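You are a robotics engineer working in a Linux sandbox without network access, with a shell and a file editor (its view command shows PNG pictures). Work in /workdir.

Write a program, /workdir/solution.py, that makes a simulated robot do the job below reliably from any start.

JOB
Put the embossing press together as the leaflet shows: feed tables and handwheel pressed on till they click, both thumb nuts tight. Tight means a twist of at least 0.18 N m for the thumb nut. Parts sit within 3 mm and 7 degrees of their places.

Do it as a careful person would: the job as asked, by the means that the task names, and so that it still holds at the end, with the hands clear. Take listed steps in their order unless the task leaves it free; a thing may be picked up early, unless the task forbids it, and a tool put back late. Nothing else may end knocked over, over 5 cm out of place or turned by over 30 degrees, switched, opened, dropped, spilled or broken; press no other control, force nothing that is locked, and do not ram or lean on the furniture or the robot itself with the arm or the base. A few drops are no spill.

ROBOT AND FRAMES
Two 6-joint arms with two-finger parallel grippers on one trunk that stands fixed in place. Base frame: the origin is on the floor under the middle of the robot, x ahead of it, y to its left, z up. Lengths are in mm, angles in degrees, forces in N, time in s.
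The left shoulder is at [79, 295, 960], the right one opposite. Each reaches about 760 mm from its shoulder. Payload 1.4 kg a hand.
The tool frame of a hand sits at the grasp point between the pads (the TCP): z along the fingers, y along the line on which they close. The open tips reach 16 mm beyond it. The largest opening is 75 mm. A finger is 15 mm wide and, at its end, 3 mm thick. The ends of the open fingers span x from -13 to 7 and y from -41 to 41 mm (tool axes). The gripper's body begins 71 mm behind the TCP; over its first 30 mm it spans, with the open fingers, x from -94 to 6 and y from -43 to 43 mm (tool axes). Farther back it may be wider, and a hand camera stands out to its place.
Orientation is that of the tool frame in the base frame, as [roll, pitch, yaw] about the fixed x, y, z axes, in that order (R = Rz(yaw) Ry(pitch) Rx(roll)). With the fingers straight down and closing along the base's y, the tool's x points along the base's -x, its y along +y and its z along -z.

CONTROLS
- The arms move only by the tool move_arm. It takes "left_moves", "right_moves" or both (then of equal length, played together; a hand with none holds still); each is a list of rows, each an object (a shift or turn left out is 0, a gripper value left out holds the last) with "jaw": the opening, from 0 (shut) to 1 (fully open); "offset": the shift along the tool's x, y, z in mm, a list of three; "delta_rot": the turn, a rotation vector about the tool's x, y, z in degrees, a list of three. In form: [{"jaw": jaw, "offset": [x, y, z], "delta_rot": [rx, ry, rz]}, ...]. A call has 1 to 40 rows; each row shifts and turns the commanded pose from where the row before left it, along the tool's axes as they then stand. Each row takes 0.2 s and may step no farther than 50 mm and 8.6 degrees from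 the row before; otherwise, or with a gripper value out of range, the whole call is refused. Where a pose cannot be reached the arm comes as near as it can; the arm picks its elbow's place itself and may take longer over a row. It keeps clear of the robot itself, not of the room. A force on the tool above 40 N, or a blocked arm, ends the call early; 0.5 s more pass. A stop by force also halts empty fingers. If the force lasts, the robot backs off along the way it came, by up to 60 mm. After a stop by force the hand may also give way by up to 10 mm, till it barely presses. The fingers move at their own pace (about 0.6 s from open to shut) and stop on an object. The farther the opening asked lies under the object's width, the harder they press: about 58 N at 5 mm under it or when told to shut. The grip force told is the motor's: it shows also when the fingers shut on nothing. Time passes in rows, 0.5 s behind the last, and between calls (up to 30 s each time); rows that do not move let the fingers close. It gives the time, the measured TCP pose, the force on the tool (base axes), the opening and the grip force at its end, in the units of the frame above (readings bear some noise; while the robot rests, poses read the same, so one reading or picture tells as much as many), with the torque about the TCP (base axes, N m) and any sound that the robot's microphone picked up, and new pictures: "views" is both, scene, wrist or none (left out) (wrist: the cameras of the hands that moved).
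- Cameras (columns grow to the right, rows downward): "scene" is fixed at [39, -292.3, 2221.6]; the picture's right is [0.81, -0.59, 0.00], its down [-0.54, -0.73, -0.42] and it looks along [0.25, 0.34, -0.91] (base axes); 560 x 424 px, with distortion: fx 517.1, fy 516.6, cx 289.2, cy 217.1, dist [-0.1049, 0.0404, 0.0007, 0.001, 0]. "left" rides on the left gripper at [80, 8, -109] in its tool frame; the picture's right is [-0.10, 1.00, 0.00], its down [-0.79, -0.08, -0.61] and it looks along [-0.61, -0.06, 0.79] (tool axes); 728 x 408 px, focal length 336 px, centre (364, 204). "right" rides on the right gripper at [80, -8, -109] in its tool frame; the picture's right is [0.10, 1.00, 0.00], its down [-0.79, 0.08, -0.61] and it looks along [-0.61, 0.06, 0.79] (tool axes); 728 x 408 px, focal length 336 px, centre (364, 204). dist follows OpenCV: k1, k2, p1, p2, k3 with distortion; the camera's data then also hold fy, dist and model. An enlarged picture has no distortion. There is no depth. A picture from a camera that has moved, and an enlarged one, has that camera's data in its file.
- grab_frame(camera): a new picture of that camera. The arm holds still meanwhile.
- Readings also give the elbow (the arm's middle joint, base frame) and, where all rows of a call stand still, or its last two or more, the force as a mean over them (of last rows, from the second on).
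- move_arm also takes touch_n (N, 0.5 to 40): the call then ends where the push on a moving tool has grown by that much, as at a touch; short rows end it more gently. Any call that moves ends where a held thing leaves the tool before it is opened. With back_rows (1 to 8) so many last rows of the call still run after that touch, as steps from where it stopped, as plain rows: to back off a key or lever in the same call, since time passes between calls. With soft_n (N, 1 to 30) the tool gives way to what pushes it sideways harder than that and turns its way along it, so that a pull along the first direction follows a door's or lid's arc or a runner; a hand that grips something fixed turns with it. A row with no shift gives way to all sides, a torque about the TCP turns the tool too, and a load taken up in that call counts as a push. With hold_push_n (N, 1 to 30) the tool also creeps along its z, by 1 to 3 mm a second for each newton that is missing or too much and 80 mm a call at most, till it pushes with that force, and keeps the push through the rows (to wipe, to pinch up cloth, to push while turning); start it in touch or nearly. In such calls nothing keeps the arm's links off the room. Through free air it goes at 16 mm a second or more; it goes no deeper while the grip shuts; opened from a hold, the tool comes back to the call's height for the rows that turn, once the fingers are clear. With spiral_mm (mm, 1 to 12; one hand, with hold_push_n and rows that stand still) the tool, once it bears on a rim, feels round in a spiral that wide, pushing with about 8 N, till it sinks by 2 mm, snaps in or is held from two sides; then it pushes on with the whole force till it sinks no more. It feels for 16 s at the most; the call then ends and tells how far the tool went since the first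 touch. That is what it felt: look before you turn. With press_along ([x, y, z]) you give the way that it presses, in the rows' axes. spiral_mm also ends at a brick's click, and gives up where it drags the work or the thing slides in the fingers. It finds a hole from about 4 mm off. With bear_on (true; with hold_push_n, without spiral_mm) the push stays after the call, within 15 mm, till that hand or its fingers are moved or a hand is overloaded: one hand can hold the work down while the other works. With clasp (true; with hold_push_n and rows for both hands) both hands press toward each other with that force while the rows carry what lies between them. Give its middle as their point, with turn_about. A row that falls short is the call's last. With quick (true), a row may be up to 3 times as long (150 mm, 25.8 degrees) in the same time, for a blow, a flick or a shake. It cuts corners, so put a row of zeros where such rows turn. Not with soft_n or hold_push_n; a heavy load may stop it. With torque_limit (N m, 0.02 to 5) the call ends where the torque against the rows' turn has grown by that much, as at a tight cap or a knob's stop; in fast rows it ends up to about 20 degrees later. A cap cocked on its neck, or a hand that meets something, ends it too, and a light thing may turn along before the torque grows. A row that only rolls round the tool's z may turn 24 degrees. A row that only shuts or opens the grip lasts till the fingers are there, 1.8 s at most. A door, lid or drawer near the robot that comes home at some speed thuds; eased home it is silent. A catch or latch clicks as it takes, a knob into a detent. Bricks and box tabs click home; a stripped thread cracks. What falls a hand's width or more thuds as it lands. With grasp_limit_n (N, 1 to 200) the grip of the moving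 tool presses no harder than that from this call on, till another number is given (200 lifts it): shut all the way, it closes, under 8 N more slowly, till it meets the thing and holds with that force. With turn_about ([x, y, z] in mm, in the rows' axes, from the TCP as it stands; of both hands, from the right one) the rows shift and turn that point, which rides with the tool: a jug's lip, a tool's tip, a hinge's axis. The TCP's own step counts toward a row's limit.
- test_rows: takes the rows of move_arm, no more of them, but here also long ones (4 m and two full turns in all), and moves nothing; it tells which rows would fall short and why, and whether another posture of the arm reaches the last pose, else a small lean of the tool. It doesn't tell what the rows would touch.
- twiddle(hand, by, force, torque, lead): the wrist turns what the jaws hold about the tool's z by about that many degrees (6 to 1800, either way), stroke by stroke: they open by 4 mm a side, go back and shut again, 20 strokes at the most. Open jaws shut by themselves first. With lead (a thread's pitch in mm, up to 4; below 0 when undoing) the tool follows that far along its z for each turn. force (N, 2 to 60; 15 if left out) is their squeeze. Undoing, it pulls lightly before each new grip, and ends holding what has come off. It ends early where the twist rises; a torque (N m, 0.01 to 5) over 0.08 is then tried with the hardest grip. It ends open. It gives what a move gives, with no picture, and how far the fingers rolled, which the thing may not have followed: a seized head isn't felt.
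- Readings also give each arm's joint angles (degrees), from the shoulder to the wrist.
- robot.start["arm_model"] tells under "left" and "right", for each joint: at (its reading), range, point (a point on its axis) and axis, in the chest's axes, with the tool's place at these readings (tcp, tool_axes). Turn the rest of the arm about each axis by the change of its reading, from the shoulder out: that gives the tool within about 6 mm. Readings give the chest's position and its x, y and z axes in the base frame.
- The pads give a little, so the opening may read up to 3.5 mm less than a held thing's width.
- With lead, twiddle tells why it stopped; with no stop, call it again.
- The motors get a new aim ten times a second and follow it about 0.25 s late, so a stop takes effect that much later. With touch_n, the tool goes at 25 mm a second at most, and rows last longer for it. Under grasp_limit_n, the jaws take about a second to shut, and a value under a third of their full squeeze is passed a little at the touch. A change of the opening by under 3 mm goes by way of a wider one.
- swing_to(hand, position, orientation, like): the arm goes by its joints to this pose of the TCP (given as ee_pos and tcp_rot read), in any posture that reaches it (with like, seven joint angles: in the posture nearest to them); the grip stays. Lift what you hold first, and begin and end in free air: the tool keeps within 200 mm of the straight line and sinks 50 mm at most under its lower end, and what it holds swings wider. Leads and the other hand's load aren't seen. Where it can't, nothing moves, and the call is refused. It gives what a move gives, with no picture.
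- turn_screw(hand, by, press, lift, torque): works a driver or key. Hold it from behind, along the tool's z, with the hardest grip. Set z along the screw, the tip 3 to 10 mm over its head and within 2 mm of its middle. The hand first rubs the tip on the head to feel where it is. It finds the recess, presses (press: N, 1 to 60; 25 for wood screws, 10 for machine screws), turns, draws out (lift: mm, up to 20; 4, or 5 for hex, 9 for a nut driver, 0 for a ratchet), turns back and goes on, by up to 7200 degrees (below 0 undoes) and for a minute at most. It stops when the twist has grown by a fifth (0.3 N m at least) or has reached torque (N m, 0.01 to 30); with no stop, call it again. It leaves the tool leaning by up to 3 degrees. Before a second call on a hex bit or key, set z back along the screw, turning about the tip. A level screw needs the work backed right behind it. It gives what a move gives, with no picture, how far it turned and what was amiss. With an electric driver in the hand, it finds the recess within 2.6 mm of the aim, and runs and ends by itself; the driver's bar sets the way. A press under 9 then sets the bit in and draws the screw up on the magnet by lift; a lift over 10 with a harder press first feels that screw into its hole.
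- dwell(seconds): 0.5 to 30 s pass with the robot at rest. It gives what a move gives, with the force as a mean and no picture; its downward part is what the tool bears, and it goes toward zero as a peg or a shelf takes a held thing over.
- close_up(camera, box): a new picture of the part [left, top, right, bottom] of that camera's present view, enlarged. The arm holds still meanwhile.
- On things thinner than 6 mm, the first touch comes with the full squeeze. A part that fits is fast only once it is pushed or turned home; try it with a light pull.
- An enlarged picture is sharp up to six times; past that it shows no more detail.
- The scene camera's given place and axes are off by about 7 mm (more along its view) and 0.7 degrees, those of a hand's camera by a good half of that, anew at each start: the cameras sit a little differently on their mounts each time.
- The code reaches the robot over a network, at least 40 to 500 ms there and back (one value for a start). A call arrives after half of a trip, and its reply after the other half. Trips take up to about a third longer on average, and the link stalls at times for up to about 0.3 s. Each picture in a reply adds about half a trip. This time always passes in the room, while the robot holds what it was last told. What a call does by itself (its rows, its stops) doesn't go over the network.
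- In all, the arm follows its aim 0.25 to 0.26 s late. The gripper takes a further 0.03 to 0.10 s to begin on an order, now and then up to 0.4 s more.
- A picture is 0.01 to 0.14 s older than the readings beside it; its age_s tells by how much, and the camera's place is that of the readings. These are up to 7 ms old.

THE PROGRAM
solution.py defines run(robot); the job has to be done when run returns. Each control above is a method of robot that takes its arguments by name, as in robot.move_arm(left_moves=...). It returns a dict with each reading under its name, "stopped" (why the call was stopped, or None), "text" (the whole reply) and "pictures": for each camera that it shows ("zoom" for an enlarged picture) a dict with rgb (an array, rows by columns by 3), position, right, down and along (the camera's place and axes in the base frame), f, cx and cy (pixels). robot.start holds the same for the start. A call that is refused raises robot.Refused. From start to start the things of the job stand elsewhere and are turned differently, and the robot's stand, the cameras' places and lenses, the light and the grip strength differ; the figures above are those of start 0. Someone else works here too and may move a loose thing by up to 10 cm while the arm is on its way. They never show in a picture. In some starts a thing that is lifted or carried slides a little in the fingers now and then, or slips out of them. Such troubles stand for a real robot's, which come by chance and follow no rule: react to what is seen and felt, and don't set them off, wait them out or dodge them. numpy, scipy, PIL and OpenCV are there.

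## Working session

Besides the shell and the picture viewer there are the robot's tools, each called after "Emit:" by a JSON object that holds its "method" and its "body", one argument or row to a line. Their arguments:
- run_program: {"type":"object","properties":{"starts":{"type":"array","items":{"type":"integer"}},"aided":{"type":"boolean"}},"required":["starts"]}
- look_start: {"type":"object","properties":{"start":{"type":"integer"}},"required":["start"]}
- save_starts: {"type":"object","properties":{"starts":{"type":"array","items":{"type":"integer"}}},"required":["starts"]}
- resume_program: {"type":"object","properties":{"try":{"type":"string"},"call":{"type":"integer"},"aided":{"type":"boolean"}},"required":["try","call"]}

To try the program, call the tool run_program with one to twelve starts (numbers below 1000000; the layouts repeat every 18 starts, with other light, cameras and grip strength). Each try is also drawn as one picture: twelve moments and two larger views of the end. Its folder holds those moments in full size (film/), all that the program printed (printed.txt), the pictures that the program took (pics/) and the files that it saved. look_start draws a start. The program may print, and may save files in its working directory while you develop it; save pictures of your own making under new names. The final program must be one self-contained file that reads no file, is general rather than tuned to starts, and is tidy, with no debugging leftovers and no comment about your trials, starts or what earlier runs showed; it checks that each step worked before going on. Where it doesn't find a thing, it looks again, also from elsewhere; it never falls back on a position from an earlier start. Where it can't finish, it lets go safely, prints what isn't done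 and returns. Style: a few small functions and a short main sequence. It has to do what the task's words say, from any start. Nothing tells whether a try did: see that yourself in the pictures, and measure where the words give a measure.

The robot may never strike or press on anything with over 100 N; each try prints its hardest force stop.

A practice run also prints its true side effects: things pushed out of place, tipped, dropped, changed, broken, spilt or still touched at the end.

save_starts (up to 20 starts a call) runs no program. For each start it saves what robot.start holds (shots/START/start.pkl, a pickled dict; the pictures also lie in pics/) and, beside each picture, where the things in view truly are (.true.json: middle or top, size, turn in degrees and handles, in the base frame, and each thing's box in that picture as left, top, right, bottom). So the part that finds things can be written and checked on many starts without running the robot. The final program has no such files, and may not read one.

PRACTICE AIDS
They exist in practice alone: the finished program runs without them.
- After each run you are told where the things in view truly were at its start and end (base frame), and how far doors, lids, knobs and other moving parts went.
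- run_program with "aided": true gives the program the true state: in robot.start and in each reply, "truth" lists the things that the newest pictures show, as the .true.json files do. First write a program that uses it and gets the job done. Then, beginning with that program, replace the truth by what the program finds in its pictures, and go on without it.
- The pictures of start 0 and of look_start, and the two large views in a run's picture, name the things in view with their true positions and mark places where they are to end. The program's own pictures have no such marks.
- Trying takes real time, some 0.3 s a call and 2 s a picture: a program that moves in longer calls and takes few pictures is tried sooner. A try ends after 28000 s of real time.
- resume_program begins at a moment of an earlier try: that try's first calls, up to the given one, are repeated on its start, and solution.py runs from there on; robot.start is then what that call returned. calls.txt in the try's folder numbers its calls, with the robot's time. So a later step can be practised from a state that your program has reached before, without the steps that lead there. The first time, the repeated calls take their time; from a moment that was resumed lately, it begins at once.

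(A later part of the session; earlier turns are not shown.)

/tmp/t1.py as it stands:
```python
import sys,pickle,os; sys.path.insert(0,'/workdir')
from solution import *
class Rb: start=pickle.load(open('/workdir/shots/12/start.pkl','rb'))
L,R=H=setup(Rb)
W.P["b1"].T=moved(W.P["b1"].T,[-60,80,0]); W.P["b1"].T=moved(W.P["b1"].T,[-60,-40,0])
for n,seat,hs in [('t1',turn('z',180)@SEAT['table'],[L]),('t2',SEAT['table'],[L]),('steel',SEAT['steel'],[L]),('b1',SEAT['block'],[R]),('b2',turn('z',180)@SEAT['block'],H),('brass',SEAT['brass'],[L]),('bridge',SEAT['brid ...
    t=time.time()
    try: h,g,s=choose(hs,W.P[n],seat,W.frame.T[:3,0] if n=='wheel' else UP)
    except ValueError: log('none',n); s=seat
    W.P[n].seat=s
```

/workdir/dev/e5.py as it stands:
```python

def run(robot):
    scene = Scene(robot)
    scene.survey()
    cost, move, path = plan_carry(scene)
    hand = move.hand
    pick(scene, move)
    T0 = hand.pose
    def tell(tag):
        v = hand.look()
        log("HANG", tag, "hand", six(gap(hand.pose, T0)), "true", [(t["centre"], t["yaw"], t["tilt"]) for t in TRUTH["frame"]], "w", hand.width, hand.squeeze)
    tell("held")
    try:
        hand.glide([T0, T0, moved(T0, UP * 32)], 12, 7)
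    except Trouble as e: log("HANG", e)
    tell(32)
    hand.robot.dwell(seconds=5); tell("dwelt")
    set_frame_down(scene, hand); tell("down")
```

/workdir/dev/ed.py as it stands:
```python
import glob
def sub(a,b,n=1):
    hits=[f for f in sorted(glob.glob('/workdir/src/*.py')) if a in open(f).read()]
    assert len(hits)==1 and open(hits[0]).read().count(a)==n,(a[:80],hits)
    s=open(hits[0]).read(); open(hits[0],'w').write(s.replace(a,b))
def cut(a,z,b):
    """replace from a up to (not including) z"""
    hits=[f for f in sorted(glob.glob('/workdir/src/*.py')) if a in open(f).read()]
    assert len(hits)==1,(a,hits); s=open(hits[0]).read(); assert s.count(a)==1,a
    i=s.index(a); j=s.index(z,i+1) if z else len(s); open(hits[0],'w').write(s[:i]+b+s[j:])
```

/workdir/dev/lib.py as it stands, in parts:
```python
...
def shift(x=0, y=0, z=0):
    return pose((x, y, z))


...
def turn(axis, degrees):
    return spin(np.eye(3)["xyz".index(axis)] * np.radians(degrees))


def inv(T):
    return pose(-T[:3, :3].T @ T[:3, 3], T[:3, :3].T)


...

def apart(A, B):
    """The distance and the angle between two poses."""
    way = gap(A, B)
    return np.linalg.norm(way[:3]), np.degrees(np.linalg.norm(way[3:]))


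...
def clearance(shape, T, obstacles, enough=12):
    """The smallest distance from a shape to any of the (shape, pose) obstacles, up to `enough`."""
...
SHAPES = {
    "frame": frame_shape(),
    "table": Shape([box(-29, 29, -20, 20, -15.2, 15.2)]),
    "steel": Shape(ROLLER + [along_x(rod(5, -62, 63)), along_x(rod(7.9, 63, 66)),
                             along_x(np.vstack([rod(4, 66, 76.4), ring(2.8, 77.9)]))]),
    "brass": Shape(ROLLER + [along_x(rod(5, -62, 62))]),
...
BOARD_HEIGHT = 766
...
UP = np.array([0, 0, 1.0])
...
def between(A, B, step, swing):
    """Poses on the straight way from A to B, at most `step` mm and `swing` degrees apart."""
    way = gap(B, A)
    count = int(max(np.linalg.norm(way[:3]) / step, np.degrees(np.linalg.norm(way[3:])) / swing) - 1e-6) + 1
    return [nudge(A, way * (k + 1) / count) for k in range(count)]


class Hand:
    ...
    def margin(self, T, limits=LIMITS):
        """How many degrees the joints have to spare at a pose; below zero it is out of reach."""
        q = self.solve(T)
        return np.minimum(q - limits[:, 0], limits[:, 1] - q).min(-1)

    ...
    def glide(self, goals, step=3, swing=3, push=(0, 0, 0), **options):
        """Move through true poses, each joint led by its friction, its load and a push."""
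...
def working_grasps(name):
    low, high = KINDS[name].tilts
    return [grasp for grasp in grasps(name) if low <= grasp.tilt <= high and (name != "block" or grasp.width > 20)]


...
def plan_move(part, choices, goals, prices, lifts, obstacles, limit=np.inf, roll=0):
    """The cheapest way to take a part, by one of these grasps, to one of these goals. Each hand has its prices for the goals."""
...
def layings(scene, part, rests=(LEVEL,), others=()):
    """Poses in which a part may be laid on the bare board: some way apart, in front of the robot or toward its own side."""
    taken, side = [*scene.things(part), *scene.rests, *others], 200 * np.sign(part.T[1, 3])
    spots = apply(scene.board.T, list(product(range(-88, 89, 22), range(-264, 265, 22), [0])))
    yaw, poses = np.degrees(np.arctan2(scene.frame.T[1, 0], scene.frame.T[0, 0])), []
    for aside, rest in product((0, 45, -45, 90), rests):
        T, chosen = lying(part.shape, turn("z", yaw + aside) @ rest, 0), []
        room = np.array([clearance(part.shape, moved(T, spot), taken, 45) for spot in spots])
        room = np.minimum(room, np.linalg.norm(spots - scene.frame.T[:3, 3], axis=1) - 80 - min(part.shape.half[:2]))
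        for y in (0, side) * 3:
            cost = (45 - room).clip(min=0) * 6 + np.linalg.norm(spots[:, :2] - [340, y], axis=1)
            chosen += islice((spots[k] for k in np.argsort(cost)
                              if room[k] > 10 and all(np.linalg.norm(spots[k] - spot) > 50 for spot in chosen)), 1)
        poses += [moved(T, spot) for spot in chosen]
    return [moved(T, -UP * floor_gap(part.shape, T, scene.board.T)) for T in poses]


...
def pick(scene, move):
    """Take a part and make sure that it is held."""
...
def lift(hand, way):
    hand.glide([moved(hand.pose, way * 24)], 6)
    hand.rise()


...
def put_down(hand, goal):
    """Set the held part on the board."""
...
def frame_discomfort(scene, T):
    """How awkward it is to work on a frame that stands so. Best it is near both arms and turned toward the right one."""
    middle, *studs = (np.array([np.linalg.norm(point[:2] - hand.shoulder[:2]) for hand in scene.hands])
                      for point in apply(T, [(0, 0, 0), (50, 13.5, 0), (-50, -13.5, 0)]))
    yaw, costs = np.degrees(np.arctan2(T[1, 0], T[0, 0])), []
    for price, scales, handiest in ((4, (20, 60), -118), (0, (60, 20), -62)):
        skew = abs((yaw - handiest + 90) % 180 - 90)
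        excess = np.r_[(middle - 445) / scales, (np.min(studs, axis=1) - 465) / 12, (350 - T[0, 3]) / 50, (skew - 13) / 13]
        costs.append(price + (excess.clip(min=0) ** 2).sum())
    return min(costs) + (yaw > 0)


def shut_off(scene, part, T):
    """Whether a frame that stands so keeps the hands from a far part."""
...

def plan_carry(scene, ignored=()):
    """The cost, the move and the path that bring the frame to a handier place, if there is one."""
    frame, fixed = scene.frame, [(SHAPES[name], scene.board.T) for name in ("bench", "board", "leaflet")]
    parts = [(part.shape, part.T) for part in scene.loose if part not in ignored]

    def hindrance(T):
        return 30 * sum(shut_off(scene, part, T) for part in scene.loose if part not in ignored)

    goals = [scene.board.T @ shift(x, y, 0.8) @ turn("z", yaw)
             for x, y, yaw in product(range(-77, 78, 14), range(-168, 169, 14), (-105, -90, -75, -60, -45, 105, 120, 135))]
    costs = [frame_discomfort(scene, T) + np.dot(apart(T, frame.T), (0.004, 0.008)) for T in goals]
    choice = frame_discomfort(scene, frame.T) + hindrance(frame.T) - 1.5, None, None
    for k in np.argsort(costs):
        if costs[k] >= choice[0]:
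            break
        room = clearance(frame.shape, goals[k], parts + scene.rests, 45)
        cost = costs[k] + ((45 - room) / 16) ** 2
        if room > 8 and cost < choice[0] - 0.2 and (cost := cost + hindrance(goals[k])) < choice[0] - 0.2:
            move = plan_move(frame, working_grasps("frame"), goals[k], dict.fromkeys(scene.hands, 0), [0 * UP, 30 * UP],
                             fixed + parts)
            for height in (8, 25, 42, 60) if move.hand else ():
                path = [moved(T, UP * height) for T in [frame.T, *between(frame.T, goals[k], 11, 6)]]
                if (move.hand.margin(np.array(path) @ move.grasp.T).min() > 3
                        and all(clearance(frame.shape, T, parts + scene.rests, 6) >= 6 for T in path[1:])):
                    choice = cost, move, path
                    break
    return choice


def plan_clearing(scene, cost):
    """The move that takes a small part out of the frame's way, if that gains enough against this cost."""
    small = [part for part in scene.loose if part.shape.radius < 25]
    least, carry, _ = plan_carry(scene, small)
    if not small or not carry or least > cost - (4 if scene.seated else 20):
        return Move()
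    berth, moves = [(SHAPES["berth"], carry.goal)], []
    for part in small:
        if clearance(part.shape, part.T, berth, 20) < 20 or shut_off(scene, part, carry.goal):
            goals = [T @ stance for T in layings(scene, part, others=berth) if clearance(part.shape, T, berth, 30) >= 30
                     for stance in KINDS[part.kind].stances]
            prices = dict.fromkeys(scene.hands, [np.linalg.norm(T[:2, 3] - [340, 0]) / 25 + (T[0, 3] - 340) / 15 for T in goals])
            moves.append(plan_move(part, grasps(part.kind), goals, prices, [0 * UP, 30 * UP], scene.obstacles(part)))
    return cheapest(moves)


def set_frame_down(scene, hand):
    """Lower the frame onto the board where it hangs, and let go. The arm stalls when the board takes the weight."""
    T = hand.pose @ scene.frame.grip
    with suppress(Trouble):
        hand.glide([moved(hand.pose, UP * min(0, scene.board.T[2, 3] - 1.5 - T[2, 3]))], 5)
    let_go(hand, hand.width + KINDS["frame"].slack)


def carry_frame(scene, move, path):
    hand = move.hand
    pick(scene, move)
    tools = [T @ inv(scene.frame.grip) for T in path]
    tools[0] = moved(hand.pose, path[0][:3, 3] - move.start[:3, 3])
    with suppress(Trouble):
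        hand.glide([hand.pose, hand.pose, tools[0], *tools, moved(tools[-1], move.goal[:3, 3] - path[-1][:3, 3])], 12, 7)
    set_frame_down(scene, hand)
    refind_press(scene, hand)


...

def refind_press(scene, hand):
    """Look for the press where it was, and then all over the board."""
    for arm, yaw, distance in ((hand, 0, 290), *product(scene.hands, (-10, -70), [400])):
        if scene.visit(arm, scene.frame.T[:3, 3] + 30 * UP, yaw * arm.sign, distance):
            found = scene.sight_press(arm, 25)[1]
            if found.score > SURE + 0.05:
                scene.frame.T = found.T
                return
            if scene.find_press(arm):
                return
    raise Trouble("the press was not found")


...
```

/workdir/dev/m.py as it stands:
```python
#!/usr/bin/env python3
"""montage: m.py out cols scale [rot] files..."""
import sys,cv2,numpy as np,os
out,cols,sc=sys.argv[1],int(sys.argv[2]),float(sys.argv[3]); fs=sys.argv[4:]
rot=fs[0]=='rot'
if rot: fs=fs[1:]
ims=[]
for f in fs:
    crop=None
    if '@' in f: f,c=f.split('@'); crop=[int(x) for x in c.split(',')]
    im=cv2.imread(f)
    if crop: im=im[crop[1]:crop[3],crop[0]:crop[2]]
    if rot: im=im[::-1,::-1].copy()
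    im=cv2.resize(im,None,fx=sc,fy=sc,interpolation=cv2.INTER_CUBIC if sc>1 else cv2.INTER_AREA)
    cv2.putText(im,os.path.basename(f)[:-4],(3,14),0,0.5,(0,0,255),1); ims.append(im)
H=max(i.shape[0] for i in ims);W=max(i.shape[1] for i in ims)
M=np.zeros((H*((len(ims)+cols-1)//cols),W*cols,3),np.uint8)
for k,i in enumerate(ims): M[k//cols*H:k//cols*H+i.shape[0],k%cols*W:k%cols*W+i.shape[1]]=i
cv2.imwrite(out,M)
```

Emit:
{"method": "run_program", "body": {
  "starts": [207,200,201],
  "aided": true
}}

```text
start 207: the program ran to its end; ended at 71 s after 41 calls; force stops 0; side effects: none; picture: runs/021_start207/film.png
truly, at the start (base frame, mm): press frame middle [530.0, -112.0, 813.0], turned -177.0 degrees; steel roller middle [451.0, 82.0, 780.0], turned 180.0 degrees; brass roller middle [516.0, 90.0, 780.0], turned 180.0 degrees; bearing block middle [320.0, -345.0, 769.0], turned 62.0 degrees; bearing block middle [383.0, -221.0, 775.0], turned 89.0 degrees; bridge bar middle [520.0, -295.0, 778.0], turned -90.0 degrees; feed table middle [377.0, 135.0, 781.0], turned -93.0 degrees; thumb nut middle [340.0, -238.0, 774.0], turned 74.0 degrees; feed table middle [417.0, -148.0, 781.0], turned -119.0 degrees; thumb nut middle [329.0, -87.0, 772.0], turned -119.0 degrees; handwheel middle [441.0, -345.0, 790.0], turned 180.0 degrees; press leaflet middle [480.0, 440.0, 893.0], turned -68.0 degrees; grey kit board middle [445.0, -100.0, 765.0], turned -90.0 degrees; rest block middle [520.0, -295.0, 773.0], turned -90.0 degrees; tag die middle [612.0, -249.0, 764.0], turned -98.0 degrees; tree die middle [617.0, -303.0, 764.0], turned -84.0 degrees
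truly, at the end (base frame, mm): press frame middle [521.0, -116.0, 813.0], turned -177.0 degrees; steel roller middle [450.0, 82.0, 780.0], turned 180.0 degrees; brass roller middle [515.0, 90.0, 780.0], turned 180.0 degrees; bearing block middle [320.0, -345.0, 769.0], turned 62.0 degrees; bearing block middle [383.0, -221.0, 775.0], turned 89.0 degrees; bridge bar middle [520.0, -295.0, 778.0], turned -90.0 degrees; feed table middle [377.0, 135.0, 781.0], turned -93.0 degrees; thumb nut middle [340.0, -238.0, 774.0], turned 74.0 degrees; feed table middle [417.0, -148.0, 781.0], turned -119.0 degrees; thumb nut middle [329.0, -87.0, 772.0], turned -119.0 degrees; handwheel middle [439.0, -345.0, 790.0], turned 0.0 degrees; grey kit board middle [445.0, -100.0, 765.0], turned -90.0 degrees; rest block middle [520.0, -295.0, 773.0], turned -90.0 degrees; tag die middle [612.0, -249.0, 764.0], turned -98.0 degrees; frosted plastic shim middle [665.0, -135.0, 760.0], turned -97.0 degrees; die tray middle [640.0, -275.0, 765.0], turned -87.0 degrees

start 200: the program ran to its end; ended at 61 s after 41 calls; force stops 0; side effects: none; picture: runs/021_start200/film.png
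truly, at the start (base frame, mm): press frame middle [590.0, -46.0, 814.0], turned -112.0 degrees; steel roller middle [551.0, 132.0, 780.0], turned 180.0 degrees; brass roller middle [616.0, 140.0, 780.0], turned 180.0 degrees; bearing block middle [456.0, -292.0, 775.0], turned -98.0 degrees; bearing block middle [465.0, -356.0, 771.0], turned -97.0 degrees; bridge bar middle [589.0, -368.0, 770.0], turned 157.0 degrees; feed table middle [469.0, 210.0, 781.0], turned -162.0 degrees; thumb nut middle [598.0, -177.0, 774.0], turned 55.0 degrees; feed table middle [419.0, -148.0, 779.0], turned 101.0 degrees; thumb nut middle [415.0, 53.0, 768.0], turned -160.0 degrees; handwheel middle [541.0, -295.0, 790.0], turned 180.0 degrees; press leaflet middle [580.0, 490.0, 893.0], turned -68.0 degrees
truly, at the end (base frame, mm): press frame middle [572.0, -56.0, 814.0], turned -111.0 degrees; steel roller middle [549.0, 132.0, 780.0], turned 0.0 degrees; brass roller middle [614.0, 140.0, 780.0], turned 0.0 degrees; bearing block middle [456.0, -292.0, 775.0], turned -98.0 degrees; bearing block middle [465.0, -356.0, 771.0], turned -97.0 degrees; bridge bar middle [589.0, -368.0, 770.0], turned 157.0 degrees; feed table middle [469.0, 210.0, 781.0], turned -162.0 degrees; thumb nut middle [598.0, -177.0, 774.0], turned 55.0 degrees; feed table middle [419.0, -148.0, 779.0], turned 101.0 degrees; thumb nut middle [415.0, 53.0, 768.0], turned -160.0 degrees; handwheel middle [539.0, -295.0, 790.0], turned 0.0 degrees; grey kit board middle [545.0, -50.0, 765.0], turned -90.0 degrees; rest block middle [620.0, -245.0, 773.0], turned -90.0 degrees; tag die middle [712.0, -199.0, 764.0], turned -98.0 degrees; frosted plastic shim middle [765.0, -85.0, 760.0], turned -97.0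 degrees; tree die middle [717.0, -253.0, 764.0], turned -84.0 degrees

start 201: the program ran to its end; ended at 63 s after 41 calls; force stops 0; side effects: none; picture: runs/021_start201/film.png
truly, at the start (base frame, mm): press frame middle [573.0, -43.0, 813.0], turned 3.0 degrees; steel roller middle [501.0, 132.0, 780.0], turned 180.0 degrees; brass roller middle [566.0, 140.0, 780.0], turned 180.0 degrees; bearing block middle [405.0, -380.0, 769.0], turned 170.0 degrees; bearing block middle [552.0, -349.0, 770.0], turned -113.0 degrees; bridge bar middle [570.0, -245.0, 778.0], turned -90.0 degrees; feed table middle [408.0, 102.0, 781.0], turned 43.0 degrees; thumb nut middle [369.0, -318.0, 768.0], turned -130.0 degrees; feed table middle [395.0, -69.0, 781.0], turned 174.0 degrees; thumb nut middle [601.0, -150.0, 774.0], turned 162.0 degrees; handwheel middle [491.0, -295.0, 790.0], turned 180.0 degrees; press leaflet middle [530.0, 490.0, 893.0], turned -68.0 degrees
truly, at the end (base frame, mm): press frame middle [557.0, -50.0, 814.0], turned 2.0 degrees; steel roller middle [500.0, 132.0, 780.0], turned 180.0 degrees; brass roller middle [565.0, 140.0, 780.0], turned 180.0 degrees; bearing block middle [405.0, -380.0, 769.0], turned 170.0 degrees; bearing block middle [552.0, -349.0, 770.0], turned -113.0 degrees; bridge bar middle [569.0, -245.0, 778.0], turned -90.0 degrees; feed table middle [408.0, 102.0, 781.0], turned 43.0 degrees; thumb nut middle [369.0, -318.0, 768.0], turned -130.0 degrees; feed table middle [394.0, -69.0, 781.0], turned 174.0 degrees; thumb nut middle [600.0, -150.0, 774.0], turned 162.0 degrees; handwheel middle [489.0, -295.0, 790.0], turned 0.0 degrees; grey kit board middle [494.0, -50.0, 765.0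], turned -90.0 degrees; rest block middle [569.0, -245.0, 773.0], turned -90.0 degrees; frosted plastic shim middle [715.0, -85.0, 760.0], turned -97.0 degrees; tag die middle [662.0, -199.0, 764.0], turned -98.0 degrees; die tray middle [690.0, -225.0, 765.0], turned -87.0 degrees
```

```bash
cd /workdir; grep -h "HANG\|carry miss\|PICK\|held\|!!" runs/021_start{207,200,201}/log.txt | cut -c1-220; cd runs/021_start207; python3 ../../dev/m.py /tmp/a.png 2 1 $(ls *wide.jpg | tail -4)
```

```text
    40 #24 PICK frame right cost 0.9 w11.9 tilt0 skew0 from [ 538.5 -115.2  766.3 -177.6    1.5] to [390.7  -2.7 765.7 -75.4   0. ] STAGE
    55 #31    held width 12.0 grip [ 0.9  0.  -1.2  0.   0.   0. ] q [ 17.4  47.8  71.1  64.4  -1.2 105.5]
    55 #32 HANG held hand [0. 0. 0. 0. 0. 0.] true [([530.0, -112.0, 813.0], -177.0, 2)] w 12.0 52.6
    57 #33       carry miss [ 6.7  1.3 13.5  0.3 -2.3  0.1] lag [ 39.8  18.6  85.5   6.8 -14.2   0.1] w 12.1
    57 #34 HANG 32 hand [-6.7 -1.3 18.5 -0.3  2.3 -0.1] true [([521.0, -116.0, 824.0], -178.0, 6)] w 12.1 52.9
    63 #36 HANG dwelt hand [-6.7 -1.3 18.5 -0.3  2.3 -0.1] true [([522.0, -116.0, 826.0], -178.0, 6)] w 12.1 52.9
    65 #37       carry miss [-1.  -0.3 -8.4 -0.1  0.7  0.1] lag [29.8 17.2 42.4  5.6 -8.3  0.1] w 12.0
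    70 #41 HANG down hand [-8.1 -0.7 35.  -0.3  2.1 -0.1] true [([521.0, -116.0, 813.0], -177.0, 2)] w 31.8 0.0
    35 #24 PICK frame right cost 3.4 w11.9 tilt-30 skew0 from [ 593.9  -37.9  767.7 -111.     0.9] to [469.9 -88.3 765.2 -74.3   0. ] STAGE
    47 #31    held width 11.9 grip [-1.8  0.  -1.4  0.   0.   0. ] q [25.8 57.9 53.6 47.5 21.6 43.7]
    47 #32 HANG held hand [0. 0. 0. 0. 0. 0.] true [([590.0, -46.0, 814.0], -112.0, 0)] w 11.9 56.3
    50 #33    !! stopped stopped in row 7 (right hand): the arm was blocked; the commanded pose is now the measured one
    50 #33 HANG the right arm: stopped in row 7 (right hand): the arm was blocked; the commanded pose is now the measured one
    50 #34 HANG 32 hand [-15.9  -7.2   5.9  -2.    4.6   0.3] true [([572.0, -54.0, 817.0], -111.0, 2)] w 11.9 55.9
    55 #36 HANG dwelt hand [-15.9  -7.2   5.9  -2.    4.6   0.3] true [([573.0, -54.0, 817.0], -111.0, 3)] w 11.9 55.9
    56 #37       carry miss [ -1.8  -2.8 -13.1  -0.8   0.6  -0.3] lag [ 43.6  19.8  62.8   6.5 -13.4  -1.4] w 11.9
    61 #41 HANG down hand [-4.1  0.1 55.5  0.4  0.5  0.2] true [([572.0, -56.0, 814.0], -111.0, 0)] w 32.0 0.1
    38 #24 PICK frame right cost 6.0 w11.9 tilt-40 skew0 from [583.1 -43.  766.7   3.1   1.5] to [427.2 -34.8 765.5 -59.7   0. ] STAGE
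    48 #31    held width 12.0 grip [0.4 0.  0.  0.  0.  0. ] q [ 19.5  59.2  53.1  57.  -40.1 -65.5]
    48 #32 HANG held hand [0. 0. 0. 0. 0. 0.] true [([573.0, -43.0, 813.0], 3.0, 2)] w 12.0 57.9
    50 #33       carry miss [ 7.4  1.8 17.8  0.6 -2.4  0.1] lag [ 40.   28.7 116.8  11.3 -17.6   3.2] w 12.0
    50 #34 HANG 32 hand [-7.4 -1.8 14.2 -0.6  2.4 -0.1] true [([562.0, -48.0, 820.0], 2.0, 5)] w 12.0 57.9
    56 #36 HANG dwelt hand [-7.4 -1.8 14.2 -0.6  2.4 -0.1] true [([562.0, -48.0, 821.0], 2.0, 5)] w 12.0 57.9
    58 #37       carry miss [  2.3   0.7 -14.3  -0.9  -0.8   0.1] lag [ 35.9  27.9  60.4   9.  -13.3   3. ] w 12.0
    63 #41 HANG down hand [-10.2  -4.5  41.4   0.    3.8  -0.4] true [([557.0, -50.0, 814.0], 2.0, 0)] w 31.9 0.1
```

View /tmp/a.png

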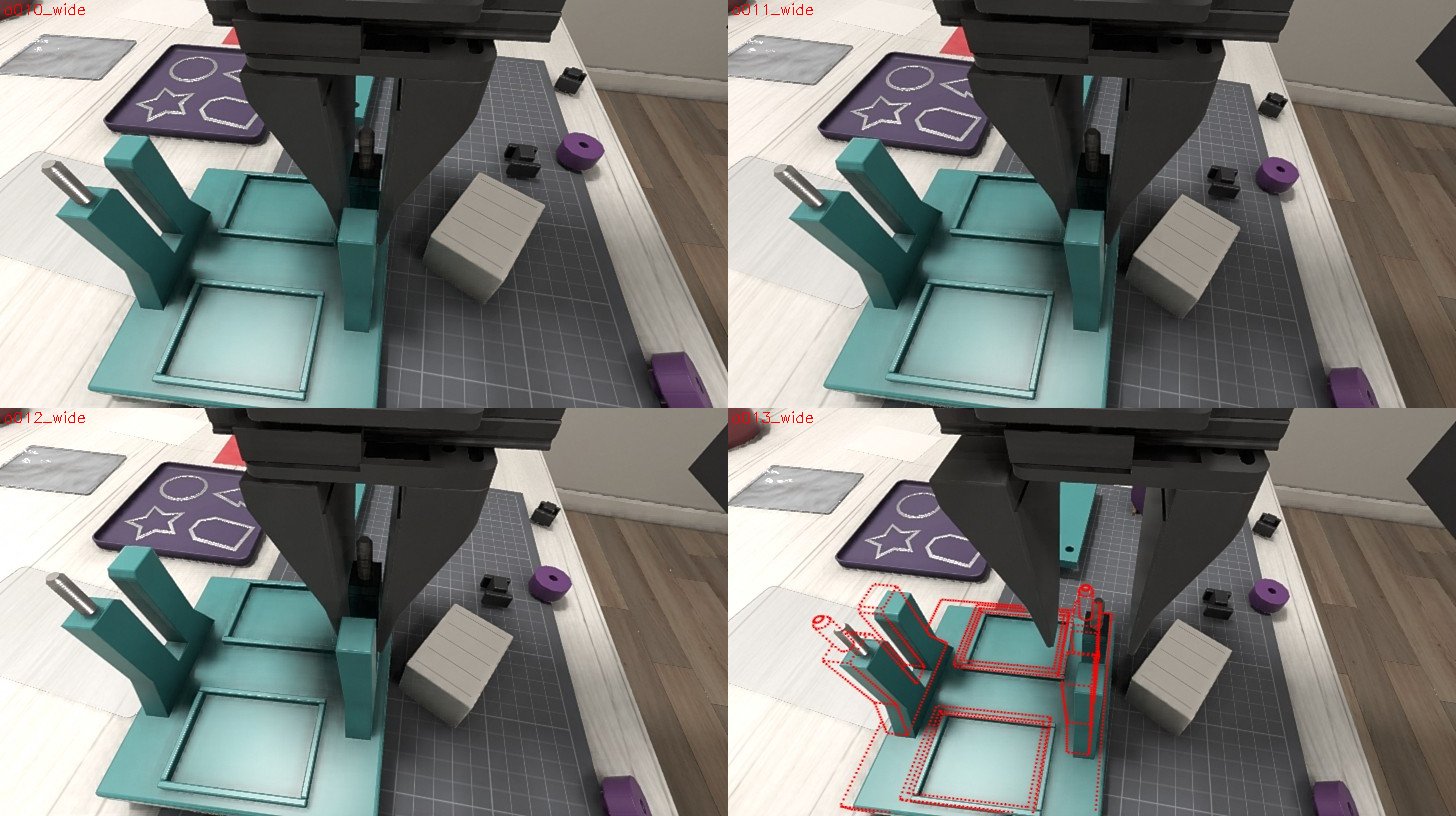

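```bash
cd /workdir/dev; cat t4.py; cat t2.py | head -40
```

```text
"""offline: whole plan on true layouts"""
from t2 import layout
from t1 import *
def settle(m): m.part.laid+=1; m.part.T=moved(lying(m.part.shape,turn('z',np.degrees(np.arctan2(m.goal[1,0],m.goal[0,0]))),766),[*m.goal[:2,3],0]) if abs(m.goal[2,2])>.9 else m.goal
def det(sc,m):
    o=[]
    for T in (m.start@m.grasp.take,m.goal@m.grasp.T):
        o.append(f'lean{np.degrees(np.arccos(-T[2,2])):.0f} m{m.hand.margin(T):.0f} room{clearance(gripper_shape(m.grasp.width,m.grasp.opening,whole=True),T,sc.obstacles(m.part),9):.0f}')
    return f'(t{m.grasp.tilt} g{m.grasp.cost:.0f} '+'/'.join(o)+')'
def sim(s,rng):
    H,B,F,P=layout(s,rng); r,_=load(s); sc=Scene(r); sc.board.T=B; sc.frame.T=F; sc.loose=P; t=time.time()
    sc.rests=[(SHAPES['rest'],B@shift(75,-195))]+[(p.shape,p.T) for p in P if p.kind in CRADLED]
    out=[f'{s:2d} {F[:2,3].round()}']
    for step in STEPS:
        kind=step.kind
        for i in range(6) if kind in('table','steel') else ():
            c,m,path=plan_carry(sc); cl=plan_clearing(sc,c)
            if cl.hand: out.append(f'CLEAR {cl.part.kind}{cl.goal[:2,3].round()}'); settle(cl)
            elif m: sc.frame.T=m.goal; out.append(f'CARRY {m.hand.side[0]}{m.grasp.tilt} c{m.cost:.0f} {m.goal[:2,3].round()} y{np.degrees(np.arctan2(m.goal[1,0],m.goal[0,0])):.0f} d{c:.0f} ({time.time()-t:.0f}s)')
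            else: break
        for i in range(7):
            free=free_seats(sc,step)
            if not free: break
            try: m=choose(sc,kind,free)
            except Trouble as e: out.append('FAIL '+kind); sc.seat([p for p in sc.loose if p.kind==kind][0],free[0]); continue
            el=min(m.hand.solve(T)[2] for T in (m.start@m.grasp.take,m.goal@m.grasp.T))
            out.append(f'{"BR" if kind=="bridge" else kind[:2]}{">" if m.seat is None else " "}{m.hand.side[0]}{m.cost:.0f}'+(f'e{el:.0f}' if el<45 else '')+(det(sc,m) if m.cost>99 else ''))
            if m.seat is None: settle(m)
            else: sc.seat(m.part,m.seat)
    print('|'.join(out),round(time.time()-t),flush=True)
for s in map(int,sys.argv[1:]): sim(s,np.random.default_rng(s))
"""offline: planner on true layouts"""
from t1 import *
NAMES={'press frame':'frame','steel roller':'steel','brass roller':'brass','bearing block':'block','bridge bar':'bridge','feed table':'table','thumb nut':'nut','handwheel':'wheel'}
def layout(s,rng):
    r,truth=load(s); P=[]
    B=[t['centre'] for t in truth if 'board' in t['name']]; bx,by=B[0][:2] if B else {2:(545,-50),3:(495,-50)}[s]
    for t in truth:
        k=NAMES.get(t['name'])
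        if k in (None,'steel','brass','wheel'): continue
        R=turn('z',t['yaw'])
        if t['tilt']>=80: R=R@turn('y',90)
        elif k in('block','nut') and t['tilt']>5 and max(abs(t['centre'][0]-bx)-110,abs(t['centre'][1]-by)-285)>-8:
            d=np.array([t['centre'][0]-bx,t['centre'][1]-by,0.]); d=np.sign(d)*((abs(d[0])-110>abs(d[1])-285)==np.array([1,0,2])); R=spin(np.cross(UP,d)*np.radians(t['tilt']))@R
        elif k=='block' and t['tilt']>25: R=R@turn('x' if t['tilt']<33 else 'y',t['tilt']*rng.choice([-1,1]))
        elif k=='nut' and t['tilt']>25: R=turn('z',rng.uniform(0,360))@turn('x',t['tilt'])
        elif k!='frame': R=turn('y',-t['tilt'])@R
        P.append(Part(k,pose(t['centre'])@R@pose(-SHAPES[k].middle)))
    B=[t['centre'] for t in truth if 'board' in t['name']]; bx,by=B[0][:2] if B else {2:(545,-50),3:(495,-50)}[s]
    for k,o in (('steel',(6,190,780)),('brass',(71,190,780)),('wheel',(-4,-245,790))): P.append(Part(k,shift(bx+o[0],by+o[1],o[2])@turn('z',-90)))
    F=[p for p in P if p.kind=='frame'][0]; P.remove(F)
    return [Hand(r,x) for x in ('left','right')],shift(bx,by,766),F.T,P
STEPS=[('table',shift(0,37.1,27.5)),('table',shift(0,-37.1,27.5)),('steel',shift(0,0,30.2)),('block',shift(50,0,44.7)),('block',shift(-50,0,44.7)),('brass',shift(0,0,59.2)),('bridge',shift(0,0,77.2)),('nut',shift(50,13.5,95.2)),('nut',shift(-50,-13.5,95.2)),('wheel',shift(75,0,30.2))]
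def evaluate(H,B,F,P,clear=False):
    P=list(P); seated=[]; out=[]; todo=list(STEPS)
    while todo:
        k=todo[0][0]; K=KINDS[k]; seats=[s for n,s in todo if n==k]; way=F[:3,:3]@K.way; m=Move()
        goals=np.array([F@s@S for s in seats for S in K.stances])
        for p in [p for p in P if p.kind==k]:
            obs=[(SHAPES[n],B) for n in ('bench','board','leaflet')]+[(SHAPES['frame'],F)]+seated+[(q.shape,q.T) for q in P if q is not p and (not clear or np.linalg.norm((q.T-F)[:2,3])>120)]
            n=plan_move(H,p,working_grasps(k),goals,0,[way*K.release,way*(K.release+12),way*(K.entry+14)],obs,min(m.cost,30),K.roll)
            if n.cost<m.cost: m=n
        if m.hand:
            i=min(range(len(todo)),key=lambda i:(todo[i][0]!=k,apart(F@todo[i][1],m.goal)[0])); P.remove(m.part); out.append(f'{k[:3]} {m.hand.side[0]}{m.grasp.tilt:+3d} {m.cost:4.1f}')
        else: i=0; P.remove([p for p in P if p.kind==k][0]); out.append(f'{k[:3]} ---------')
        seated.append((SHAPES[k],F@todo.pop(i)[1]))
    return out
if __name__=='__main__':
    rng=np.random.default_rng(0)
    for s in map(int,sys.argv[2:]):
        H,B,F,P=layout(s,rng); t=time.time(); F=shift(min(F[0,3],B[0,3]+45),F[1,3],766.5)@turn('z',float(sys.argv[1]))
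```

```bash
cd /workdir; cat src/[0-9]*.py > dev/lib.py; cd dev; sed -i "s/elif m: sc.frame.T=m.goal; out.append(f'CARRY {m.hand.side\[0\]}/elif m: h=path[0][2,3]-sc.frame.T[2,3]; sc.frame.T=m.goal; out.append(f'CARRY h{h:.0f} {m.hand.side[0]}/" t4.py; (python3 t4.py 0 1 2 3 4 5 6 7 8 > /tmp/o0 & python3 t4.py 9 10 11 12 13 14 15 16 17 > /tmp/o1; wait); cat /tmp/o0 /tmp/o1
```

```text
 0 [480. 100.]|CARRY h8 l-10 c0 [480. 128.] y-105 d17 (3s)|ta l2|ta l3|CARRY h8 l-10 c0 [368.  44.] y-75 d3 (9s)|st l4|bl r5|bl r12|br l1|BR r3|nu r1|nu r4|wh r1 17
 1 [501.  65.]|CARRY h25 l-10 c0 [332. -48.] y105 d3 (2s)|ta l0|ta l1|st l4|bl r3|bl l3|br l1|BR r0|nu r1|nu r1|wh r1 11
 2 [590. -46.]|CARRY h8 r-30 c3 [468. -36.] y-90 d16 (2s)|ta l3|ta r4|CARRY h8 r-10 c0 [468. -78.] y-75 d5 (5s)|st l10|bl r3|bl>r15|bl r3|br l16e44|BR>r5|BR r0|nu r3|nu r7|wh r1 24
 3 [573. -43.]|CARRY h42 r-30 c4 [ 418. -190.] y-75 d10 (3s)|ta r0|ta r3|CARRY h8 r0 c0 [418. -36.] y-60 d1 (6s)|st l4|bl r4|bl>r13e42|bl r3|br l5|BR r4|nu r2|nu r12e41|wh r1 22
 4 [445. -24.]|CARRY h25 l-30 c3 [416. -36.] y-75 d2 (2s)|ta l2|ta r3|st l4|bl r3|bl r4|br l1|BR r0|nu r1|nu r1|wh r1 10
 5 [407.  69.]|CARRY h25 l0 c0 [346.  50.] y-60 d3 (2s)|ta l0|ta l7|st l4|bl l4|bl r4|br l1|BR r1|nu r1|nu l2|wh r1 13
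 6 [465.  30.]|CARRY h8 r-10 c1 [388.   8.] y-60 d2 (2s)|ta l0|ta l1|st l4|bl l3|bl r3|br l1|BR r0|nu r1|nu r2|wh r1 9
 7 [562. 147.]|CARRY h42 l-20 c1 [368. -26.] y-75 d2 (1s)|ta l0|ta l4|st l4|bl l3|bl r5|br l1|BR r1|nu l1|nu r4|wh r1 10
 8 [449.  24.]|CARRY h8 r-10 c0 [388.   8.] y-45 d2 (1s)|ta l1|ta l4|st l4|bl l3|bl>r9|bl r4|br l1|BR r0|nu r1|nu r2|wh r1 26
 9 [ 530. -112.]|CARRY h42 r0 c1 [368.  12.] y-75 d7 (4s)|ta l1|ta r3|st l4|bl r3|bl r7|br l1|BR r0|nu r1|nu>r16|nu l1|wh r1 38
10 [514.  89.]|CARRY h42 l-10 c1 [382. -26.] y-45 d3 (1s)|ta l0|ta l1|st l4|bl l3|bl r5|br l1|BR r1|nu r1|nu r4|wh r1 10
11 [389.  58.]|CARRY h8 l0 c0 [368.  22.] y-75 d0 (1s)|ta l0|ta l4|st l4|bl r3|bl l4|br l1|BR r0|nu r1|nu l2|wh r1 10
12 [380.   0.]|ta r3|ta>l3|ta l3|st l4|bl r4|bl l6|br l1|BR r0|nu r1|nu>r4|nu l1|wh r4 40
13 [519.  -1.]|CARRY h8 l-20 c1 [480. -56.] y-75 d20 (9s)|ta l3|ta r6|CLEAR block[357. 110.]|CLEAR block[357. 176.]|CARRY h8 r-10 c0 [382. -14.] y-75 d0 (26s)|st l4|bl l3|bl l5|br l1|BR r0|nu r1|nu r12|wh r1 33
14 [437. -38.]|CARRY h8 l-30 c3 [408. -36.] y-75 d2 (2s)|ta l2|ta r2|st l4|bl r3|bl>r9|bl l3|br l1|BR r1|nu r1|nu r1|wh r1 16
15 [ 528. -113.]|CARRY h42 r0 c4 [ 452. -114.] y-45 d10 (5s)|ta r2|ta r3|st l9|bl r5|bl>r10|bl r3|br r13|BR r1|nu r1|nu r13|wh r2 28
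16 [505.  60.]|CARRY h8 l-10 c0 [468.  78.] y-105 d17 (1s)|ta l4|ta l4e45|CLEAR block[ 457. -214.]|CLEAR nut[457. 226.]|CLEAR block[589. -16.]|CARRY h8 r-20 c2 [468. -90.] y-75 d6 (19s)|st l10|bl r4|bl l12|br l13|BR>r14|BR r2|nu r3|nu>l5|nu r4|wh r1 28
17 [430. -50.]|ta r1|ta l3|CARRY h8 r0 c0 [346. -64.] y-75 d1 (3s)|st l4|bl r4|bl l4|br l0|BR r0|nu r1|nu r4|wh r1 10
```

```bash
cd /workdir; sed 's/for height in (8, 25, 42, 60)/for height in (0,)/' dev/lib.py > /tmp/lib.py; cp /tmp/lib.py dev/lib.py; cd dev; (python3 t4.py 1 3 4 5 > /tmp/o0 & python3 t4.py 7 9 10 15 > /tmp/o1; wait); cat /tmp/o0 /tmp/o1
```

```text
 1 [501.  65.]|CARRY h0 l-10 c1 [374. -20.] y120 d4 (2s)|ta l0|ta l1|st l4|bl r3|bl l3|br l1|BR r1|nu r1|nu r1|wh r1 10
 3 [573. -43.]|CLEAR nut[429.  16.]|CARRY h0 r-30 c4 [ 502. -106.] y-90 d24 (23s)|ta r3|ta r3|CARRY h0 r-10 c0 [ 418. -106.] y-75 d3 (29s)|st l8|bl r3|bl>r13e42|bl r3|br l9|BR r4|nu r1|nu r2|wh r1 46
 4 [445. -24.]|CARRY h0 l-30 c3 [416. -50.] y-75 d2 (3s)|ta l2|ta r3|st l5|bl r3|bl r4|br l2|BR r0|nu r1|nu r1|wh r1 10
 5 [407.  69.]|CARRY h0 l0 c0 [346.  50.] y120 d3 (2s)|ta l0|ta l7|st l4|bl l4|bl r4|br l1|BR r1|nu r1|nu l2|wh r4 12
 7 [562. 147.]|CLEAR block[379. 188.]|CARRY h0 l-20 c2 [368. -12.] y135 d3 (16s)|ta l0|ta r2|st l4|bl l3|bl r5|br l1|BR r1|nu l1|nu r4|wh r1 25
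 9 [ 530. -112.]|CARRY h0 r-20 c4 [522. -58.] y-75 d73 (16s)|CARRY h0 r-20 c1 [508. -72.] y-60 d44 (30s)|ta r3|ta l8|CARRY h0 r-20 c1 [452. -86.] y-75 d4 (46s)|st r8|bl r3|bl r7|br l6|BR r1|nu r1|nu r7|wh r1 54
10 [514.  89.]|CARRY h0 l-20 c1 [382. -12.] y135 d6 (2s)|ta l0|ta l1|st l4|bl l3|bl>l17|bl r5|br l1|BR r1|nu r1|nu r4|wh r1 23
15 [ 528. -113.]|CARRY h0 r0 c0 [ 452. -114.] y135 d10 (5s)|ta r2|ta r3|st r8|bl r5|bl>r10|bl r3|br r13|BR r1|nu r1|nu r13|wh r1 28
```

```bash
cd /workdir; python3 - <<'E'
import sys; sys.path.insert(0,'dev')
from ed import *
sub('''def apart(A, B):''','''def heading(T):
    return np.degrees(np.arctan2(T[1, 0], T[0, 0]))


def apart(A, B):''')
sub('''    yaw, poses = np.degrees(np.arctan2(scene.frame.T[1, 0], scene.frame.T[0, 0])), []
''','''    yaw, poses = heading(scene.frame.T), []
''')
sub('''    yaw, costs = np.degrees(np.arctan2(T[1, 0], T[0, 0])), []
''','''    yaw, costs = heading(T), []
''')
cut('def plan_carry(','def plan_clearing(','''def skidding(scene, T, grasp):
    """How the frame is led over a place: eased up, raised against its droop, and tipped so that its feet pass over the board's edge."""
    tip = 4.5 * np.clip((T[0, 3] - scene.board.T[0, 3]) / 30, -1, 1)
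    return shift(*T[:2, 3], BOARD_HEIGHT + 8) @ turn("y", -tip) @ turn("z", heading(T)) @ turn("y", 2.5 * np.sign(grasp.T[0, 3]))


def plan_slide(scene, ignored=()):
    """The cost, the move and the path that bring the frame, which is too heavy to lift, to a handier place, if there is one."""
    frame, fixed = scene.frame, [(SHAPES[name], scene.board.T) for name in ("bench", "board", "leaflet")]
    parts = [(part.shape, part.T) for part in scene.loose if part not in ignored]

    def hindrance(T):
        return 30 * sum(shut_off(scene, part, T) for part in scene.loose if part not in ignored)

    goals = [scene.board.T @ shift(x, y, 0.8) @ turn("z", yaw)
             for x, y, yaw in product(range(-77, 78, 14), range(-168, 169, 14), (-105, -90, -75, -60, -45, 105, 120, 135))]
    costs = [frame_discomfort(scene, T) + np.dot(apart(T, frame.T), (0.004, 0.008)) for T in goals]
    choice = frame_discomfort(scene, frame.T) + hindrance(frame.T) - 1.5, None, None
    least = min(6, clearance(frame.shape, frame.T, parts + scene.rests))
    for k in np.argsort(costs):
        if costs[k] >= choice[0]:
            break
        room, way = clearance(frame.shape, goals[k], parts + scene.rests, 45), between(frame.T, goals[k], 11, 6)
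        cost = costs[k] + ((45 - room) / 16) ** 2
        if (room > 8 and cost < choice[0] - 0.2 and all(clearance(frame.shape, T, parts + scene.rests, 6) >= least for T in way)
                and (cost := cost + hindrance(goals[k])) < choice[0] - 0.2):
            move = plan_move(frame, working_grasps("frame"), goals[k], dict.fromkeys(scene.hands, 0), [0 * UP, 30 * UP], fixed + parts)
            path = move.hand and np.array([skidding(scene, T, move.grasp) for T in [frame.T, *way]])
            if move.hand and move.hand.margin(path @ move.grasp.T).min() > 2:
                choice = cost, move, path
    return choice


''')
sub('''    least, carry, _ = plan_carry(scene, small)
    if not small or not carry or least''','''    least, slid, _ = plan_slide(scene, small)
    if not small or not slid or least''')
sub('''[(SHAPES["berth"], carry.goal)], []''','''[(SHAPES["berth"], slid.goal)], []''')
sub('''shut_off(scene, part, carry.goal)''','''shut_off(scene, part, slid.goal)''')
cut('def carry_frame(','def refind_press(','''def slide_frame(scene, move, path):
    hand = move.hand
    pick(scene, move)
    with suppress(Trouble):
        hand.glide([hand.pose, hand.pose, *(T @ inv(scene.frame.grip) for T in [*path, move.goal])], 12, 7)
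    set_frame_down(scene, hand)
    refind_press(scene, hand)


def position_frame(scene):
    """One move toward a place where the arms reach all the frame's seats. Tells whether it stands well enough."""
    cost, move, path = plan_slide(scene)
    clearing = plan_clearing(scene, cost)
    if clearing.hand:
        lift(clearing.hand, pick(scene, clearing))
        put_down(clearing.hand, clearing.goal)
    elif move:
        slide_frame(scene, move, path)
    return not (clearing.hand or move)


''')
E
sed -i 's/plan_carry/plan_slide/g' dev/t4.py dev/dbg.py dev/e5.py; cat src/[0-9]*.py > dev/lib.py; cd dev; (python3 t4.py 0 1 2 3 4 5 6 7 8 > /tmp/o0 & python3 t4.py 9 10 11 12 13 14 15 16 17 > /tmp/o1; wait); cat /tmp/o0 /tmp/o1 | sed 's/CARRY h[0-9-]*/SL/g'
```

```text
 0 [480. 100.]|SL l-10 c0 [480. 128.] y-105 d17 (5s)|ta l2|ta l3|SL l-10 c0 [368.  44.] y-75 d3 (12s)|st l4|bl r5|bl r12|br l1|BR r3|nu r1|nu r4|wh r1 19
 1 [501.  65.]|SL l-10 c1 [374. -20.] y120 d4 (2s)|ta l0|ta l1|st l4|bl r3|bl l3|br l1|BR r1|nu r1|nu r1|wh r1 9
 2 [590. -46.]|SL r-30 c3 [468. -36.] y-90 d16 (2s)|ta l3|ta r4|SL r-10 c0 [468. -78.] y-75 d5 (4s)|st l10|bl r3|bl>r15|bl r3|br l16e44|BR>r5|BR r0|nu r3|nu r7|wh r1 20
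 3 [573. -43.]|CLEAR nut[429.  16.]|SL r-30 c4 [ 502. -106.] y-90 d24 (15s)|ta r3|ta r3|SL r-10 c0 [ 418. -106.] y-75 d3 (22s)|st l8|bl r3|bl>r13e42|bl r3|br l9|BR r4|nu r1|nu r2|wh r1 40
 4 [445. -24.]|SL l-30 c3 [416. -50.] y-75 d2 (3s)|ta l2|ta r3|st l5|bl r3|bl r4|br l2|BR r0|nu r1|nu r1|wh r1 11
 5 [407.  69.]|SL l0 c0 [346.  50.] y120 d3 (2s)|ta l0|ta l7|st l4|bl l4|bl r4|br l1|BR r1|nu r1|nu l2|wh r4 14
 6 [465.  30.]|SL r-10 c1 [388.   8.] y-60 d2 (2s)|ta l0|ta l1|st l4|bl l3|bl r3|br l1|BR r0|nu r1|nu r2|wh r1 10
 7 [562. 147.]|CLEAR block[379. 188.]|SL l-20 c5 [382.   2.] y120 d5 (15s)|ta l0|ta l4|st l4|bl l3|bl r5|br l1|BR r1|nu l1|nu r4|wh r3 26
 8 [449.  24.]|SL r-10 c0 [388.   8.] y-45 d2 (1s)|ta l1|ta l4|st l4|bl l3|bl>r9|bl r4|br l1|BR r0|nu r1|nu r2|wh r1 28
 9 [ 530. -112.]|SL r-10 c2 [522. -72.] y-105 d74 (19s)|ta r3|ta r4|SL r-10 c1 [452. -86.] y-75 d5 (38s)|st r8|bl r3|bl r7|br l6|BR r1|nu r1|nu r7|wh r1 46
10 [514.  89.]|SL l-20 c1 [382. -12.] y135 d6 (2s)|ta l0|ta l1|st l4|bl l3|bl>l17|bl r5|br l1|BR r1|nu r1|nu r4|wh r1 24
11 [389.  58.]|SL l0 c0 [368.  22.] y-75 d0 (1s)|ta l0|ta l4|st l4|bl r3|bl l4|br l1|BR r0|nu r1|nu l2|wh r1 8
12 [380.   0.]|ta r3|ta>l3|ta l3|st l4|bl r4|bl l6|br l1|BR r0|nu r1|nu>r4|nu l1|wh r4 41
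13 [519.  -1.]|SL l-20 c1 [480. -56.] y-75 d20 (11s)|ta l3|ta r6|CLEAR block[357. 110.]|CLEAR block[357. 176.]|SL r-10 c0 [382. -14.] y-75 d0 (31s)|st l4|bl l3|bl l5|br l1|BR r0|nu r1|nu r12|wh r1 38
14 [437. -38.]|SL l-30 c3 [408. -36.] y-75 d2 (2s)|ta l2|ta r2|st l4|bl r3|bl>r9|bl l3|br l1|BR r1|nu r1|nu r1|wh r1 17
15 [ 528. -113.]|SL r0 c0 [ 452. -114.] y135 d10 (6s)|ta r2|ta r3|st r8|bl r5|bl>r10|bl r3|br r13|BR r1|nu r1|nu r13|wh r1 30
16 [505.  60.]|SL l-10 c0 [468.  78.] y-105 d17 (1s)|ta l4|ta l4e45|CLEAR block[ 457. -214.]|CLEAR nut[457. 226.]|CLEAR block[589. -16.]|SL r-20 c2 [468. -90.] y-75 d6 (19s)|st l10|bl r4|bl l12|br l13|BR>r14|BR r2|nu r3|nu>l5|nu r4|wh r1 28
17 [430. -50.]|ta r1|ta l3|SL r0 c0 [346. -64.] y-75 d1 (3s)|st l4|bl r4|bl l4|br l0|BR r0|nu r1|nu r4|wh r1 10
```

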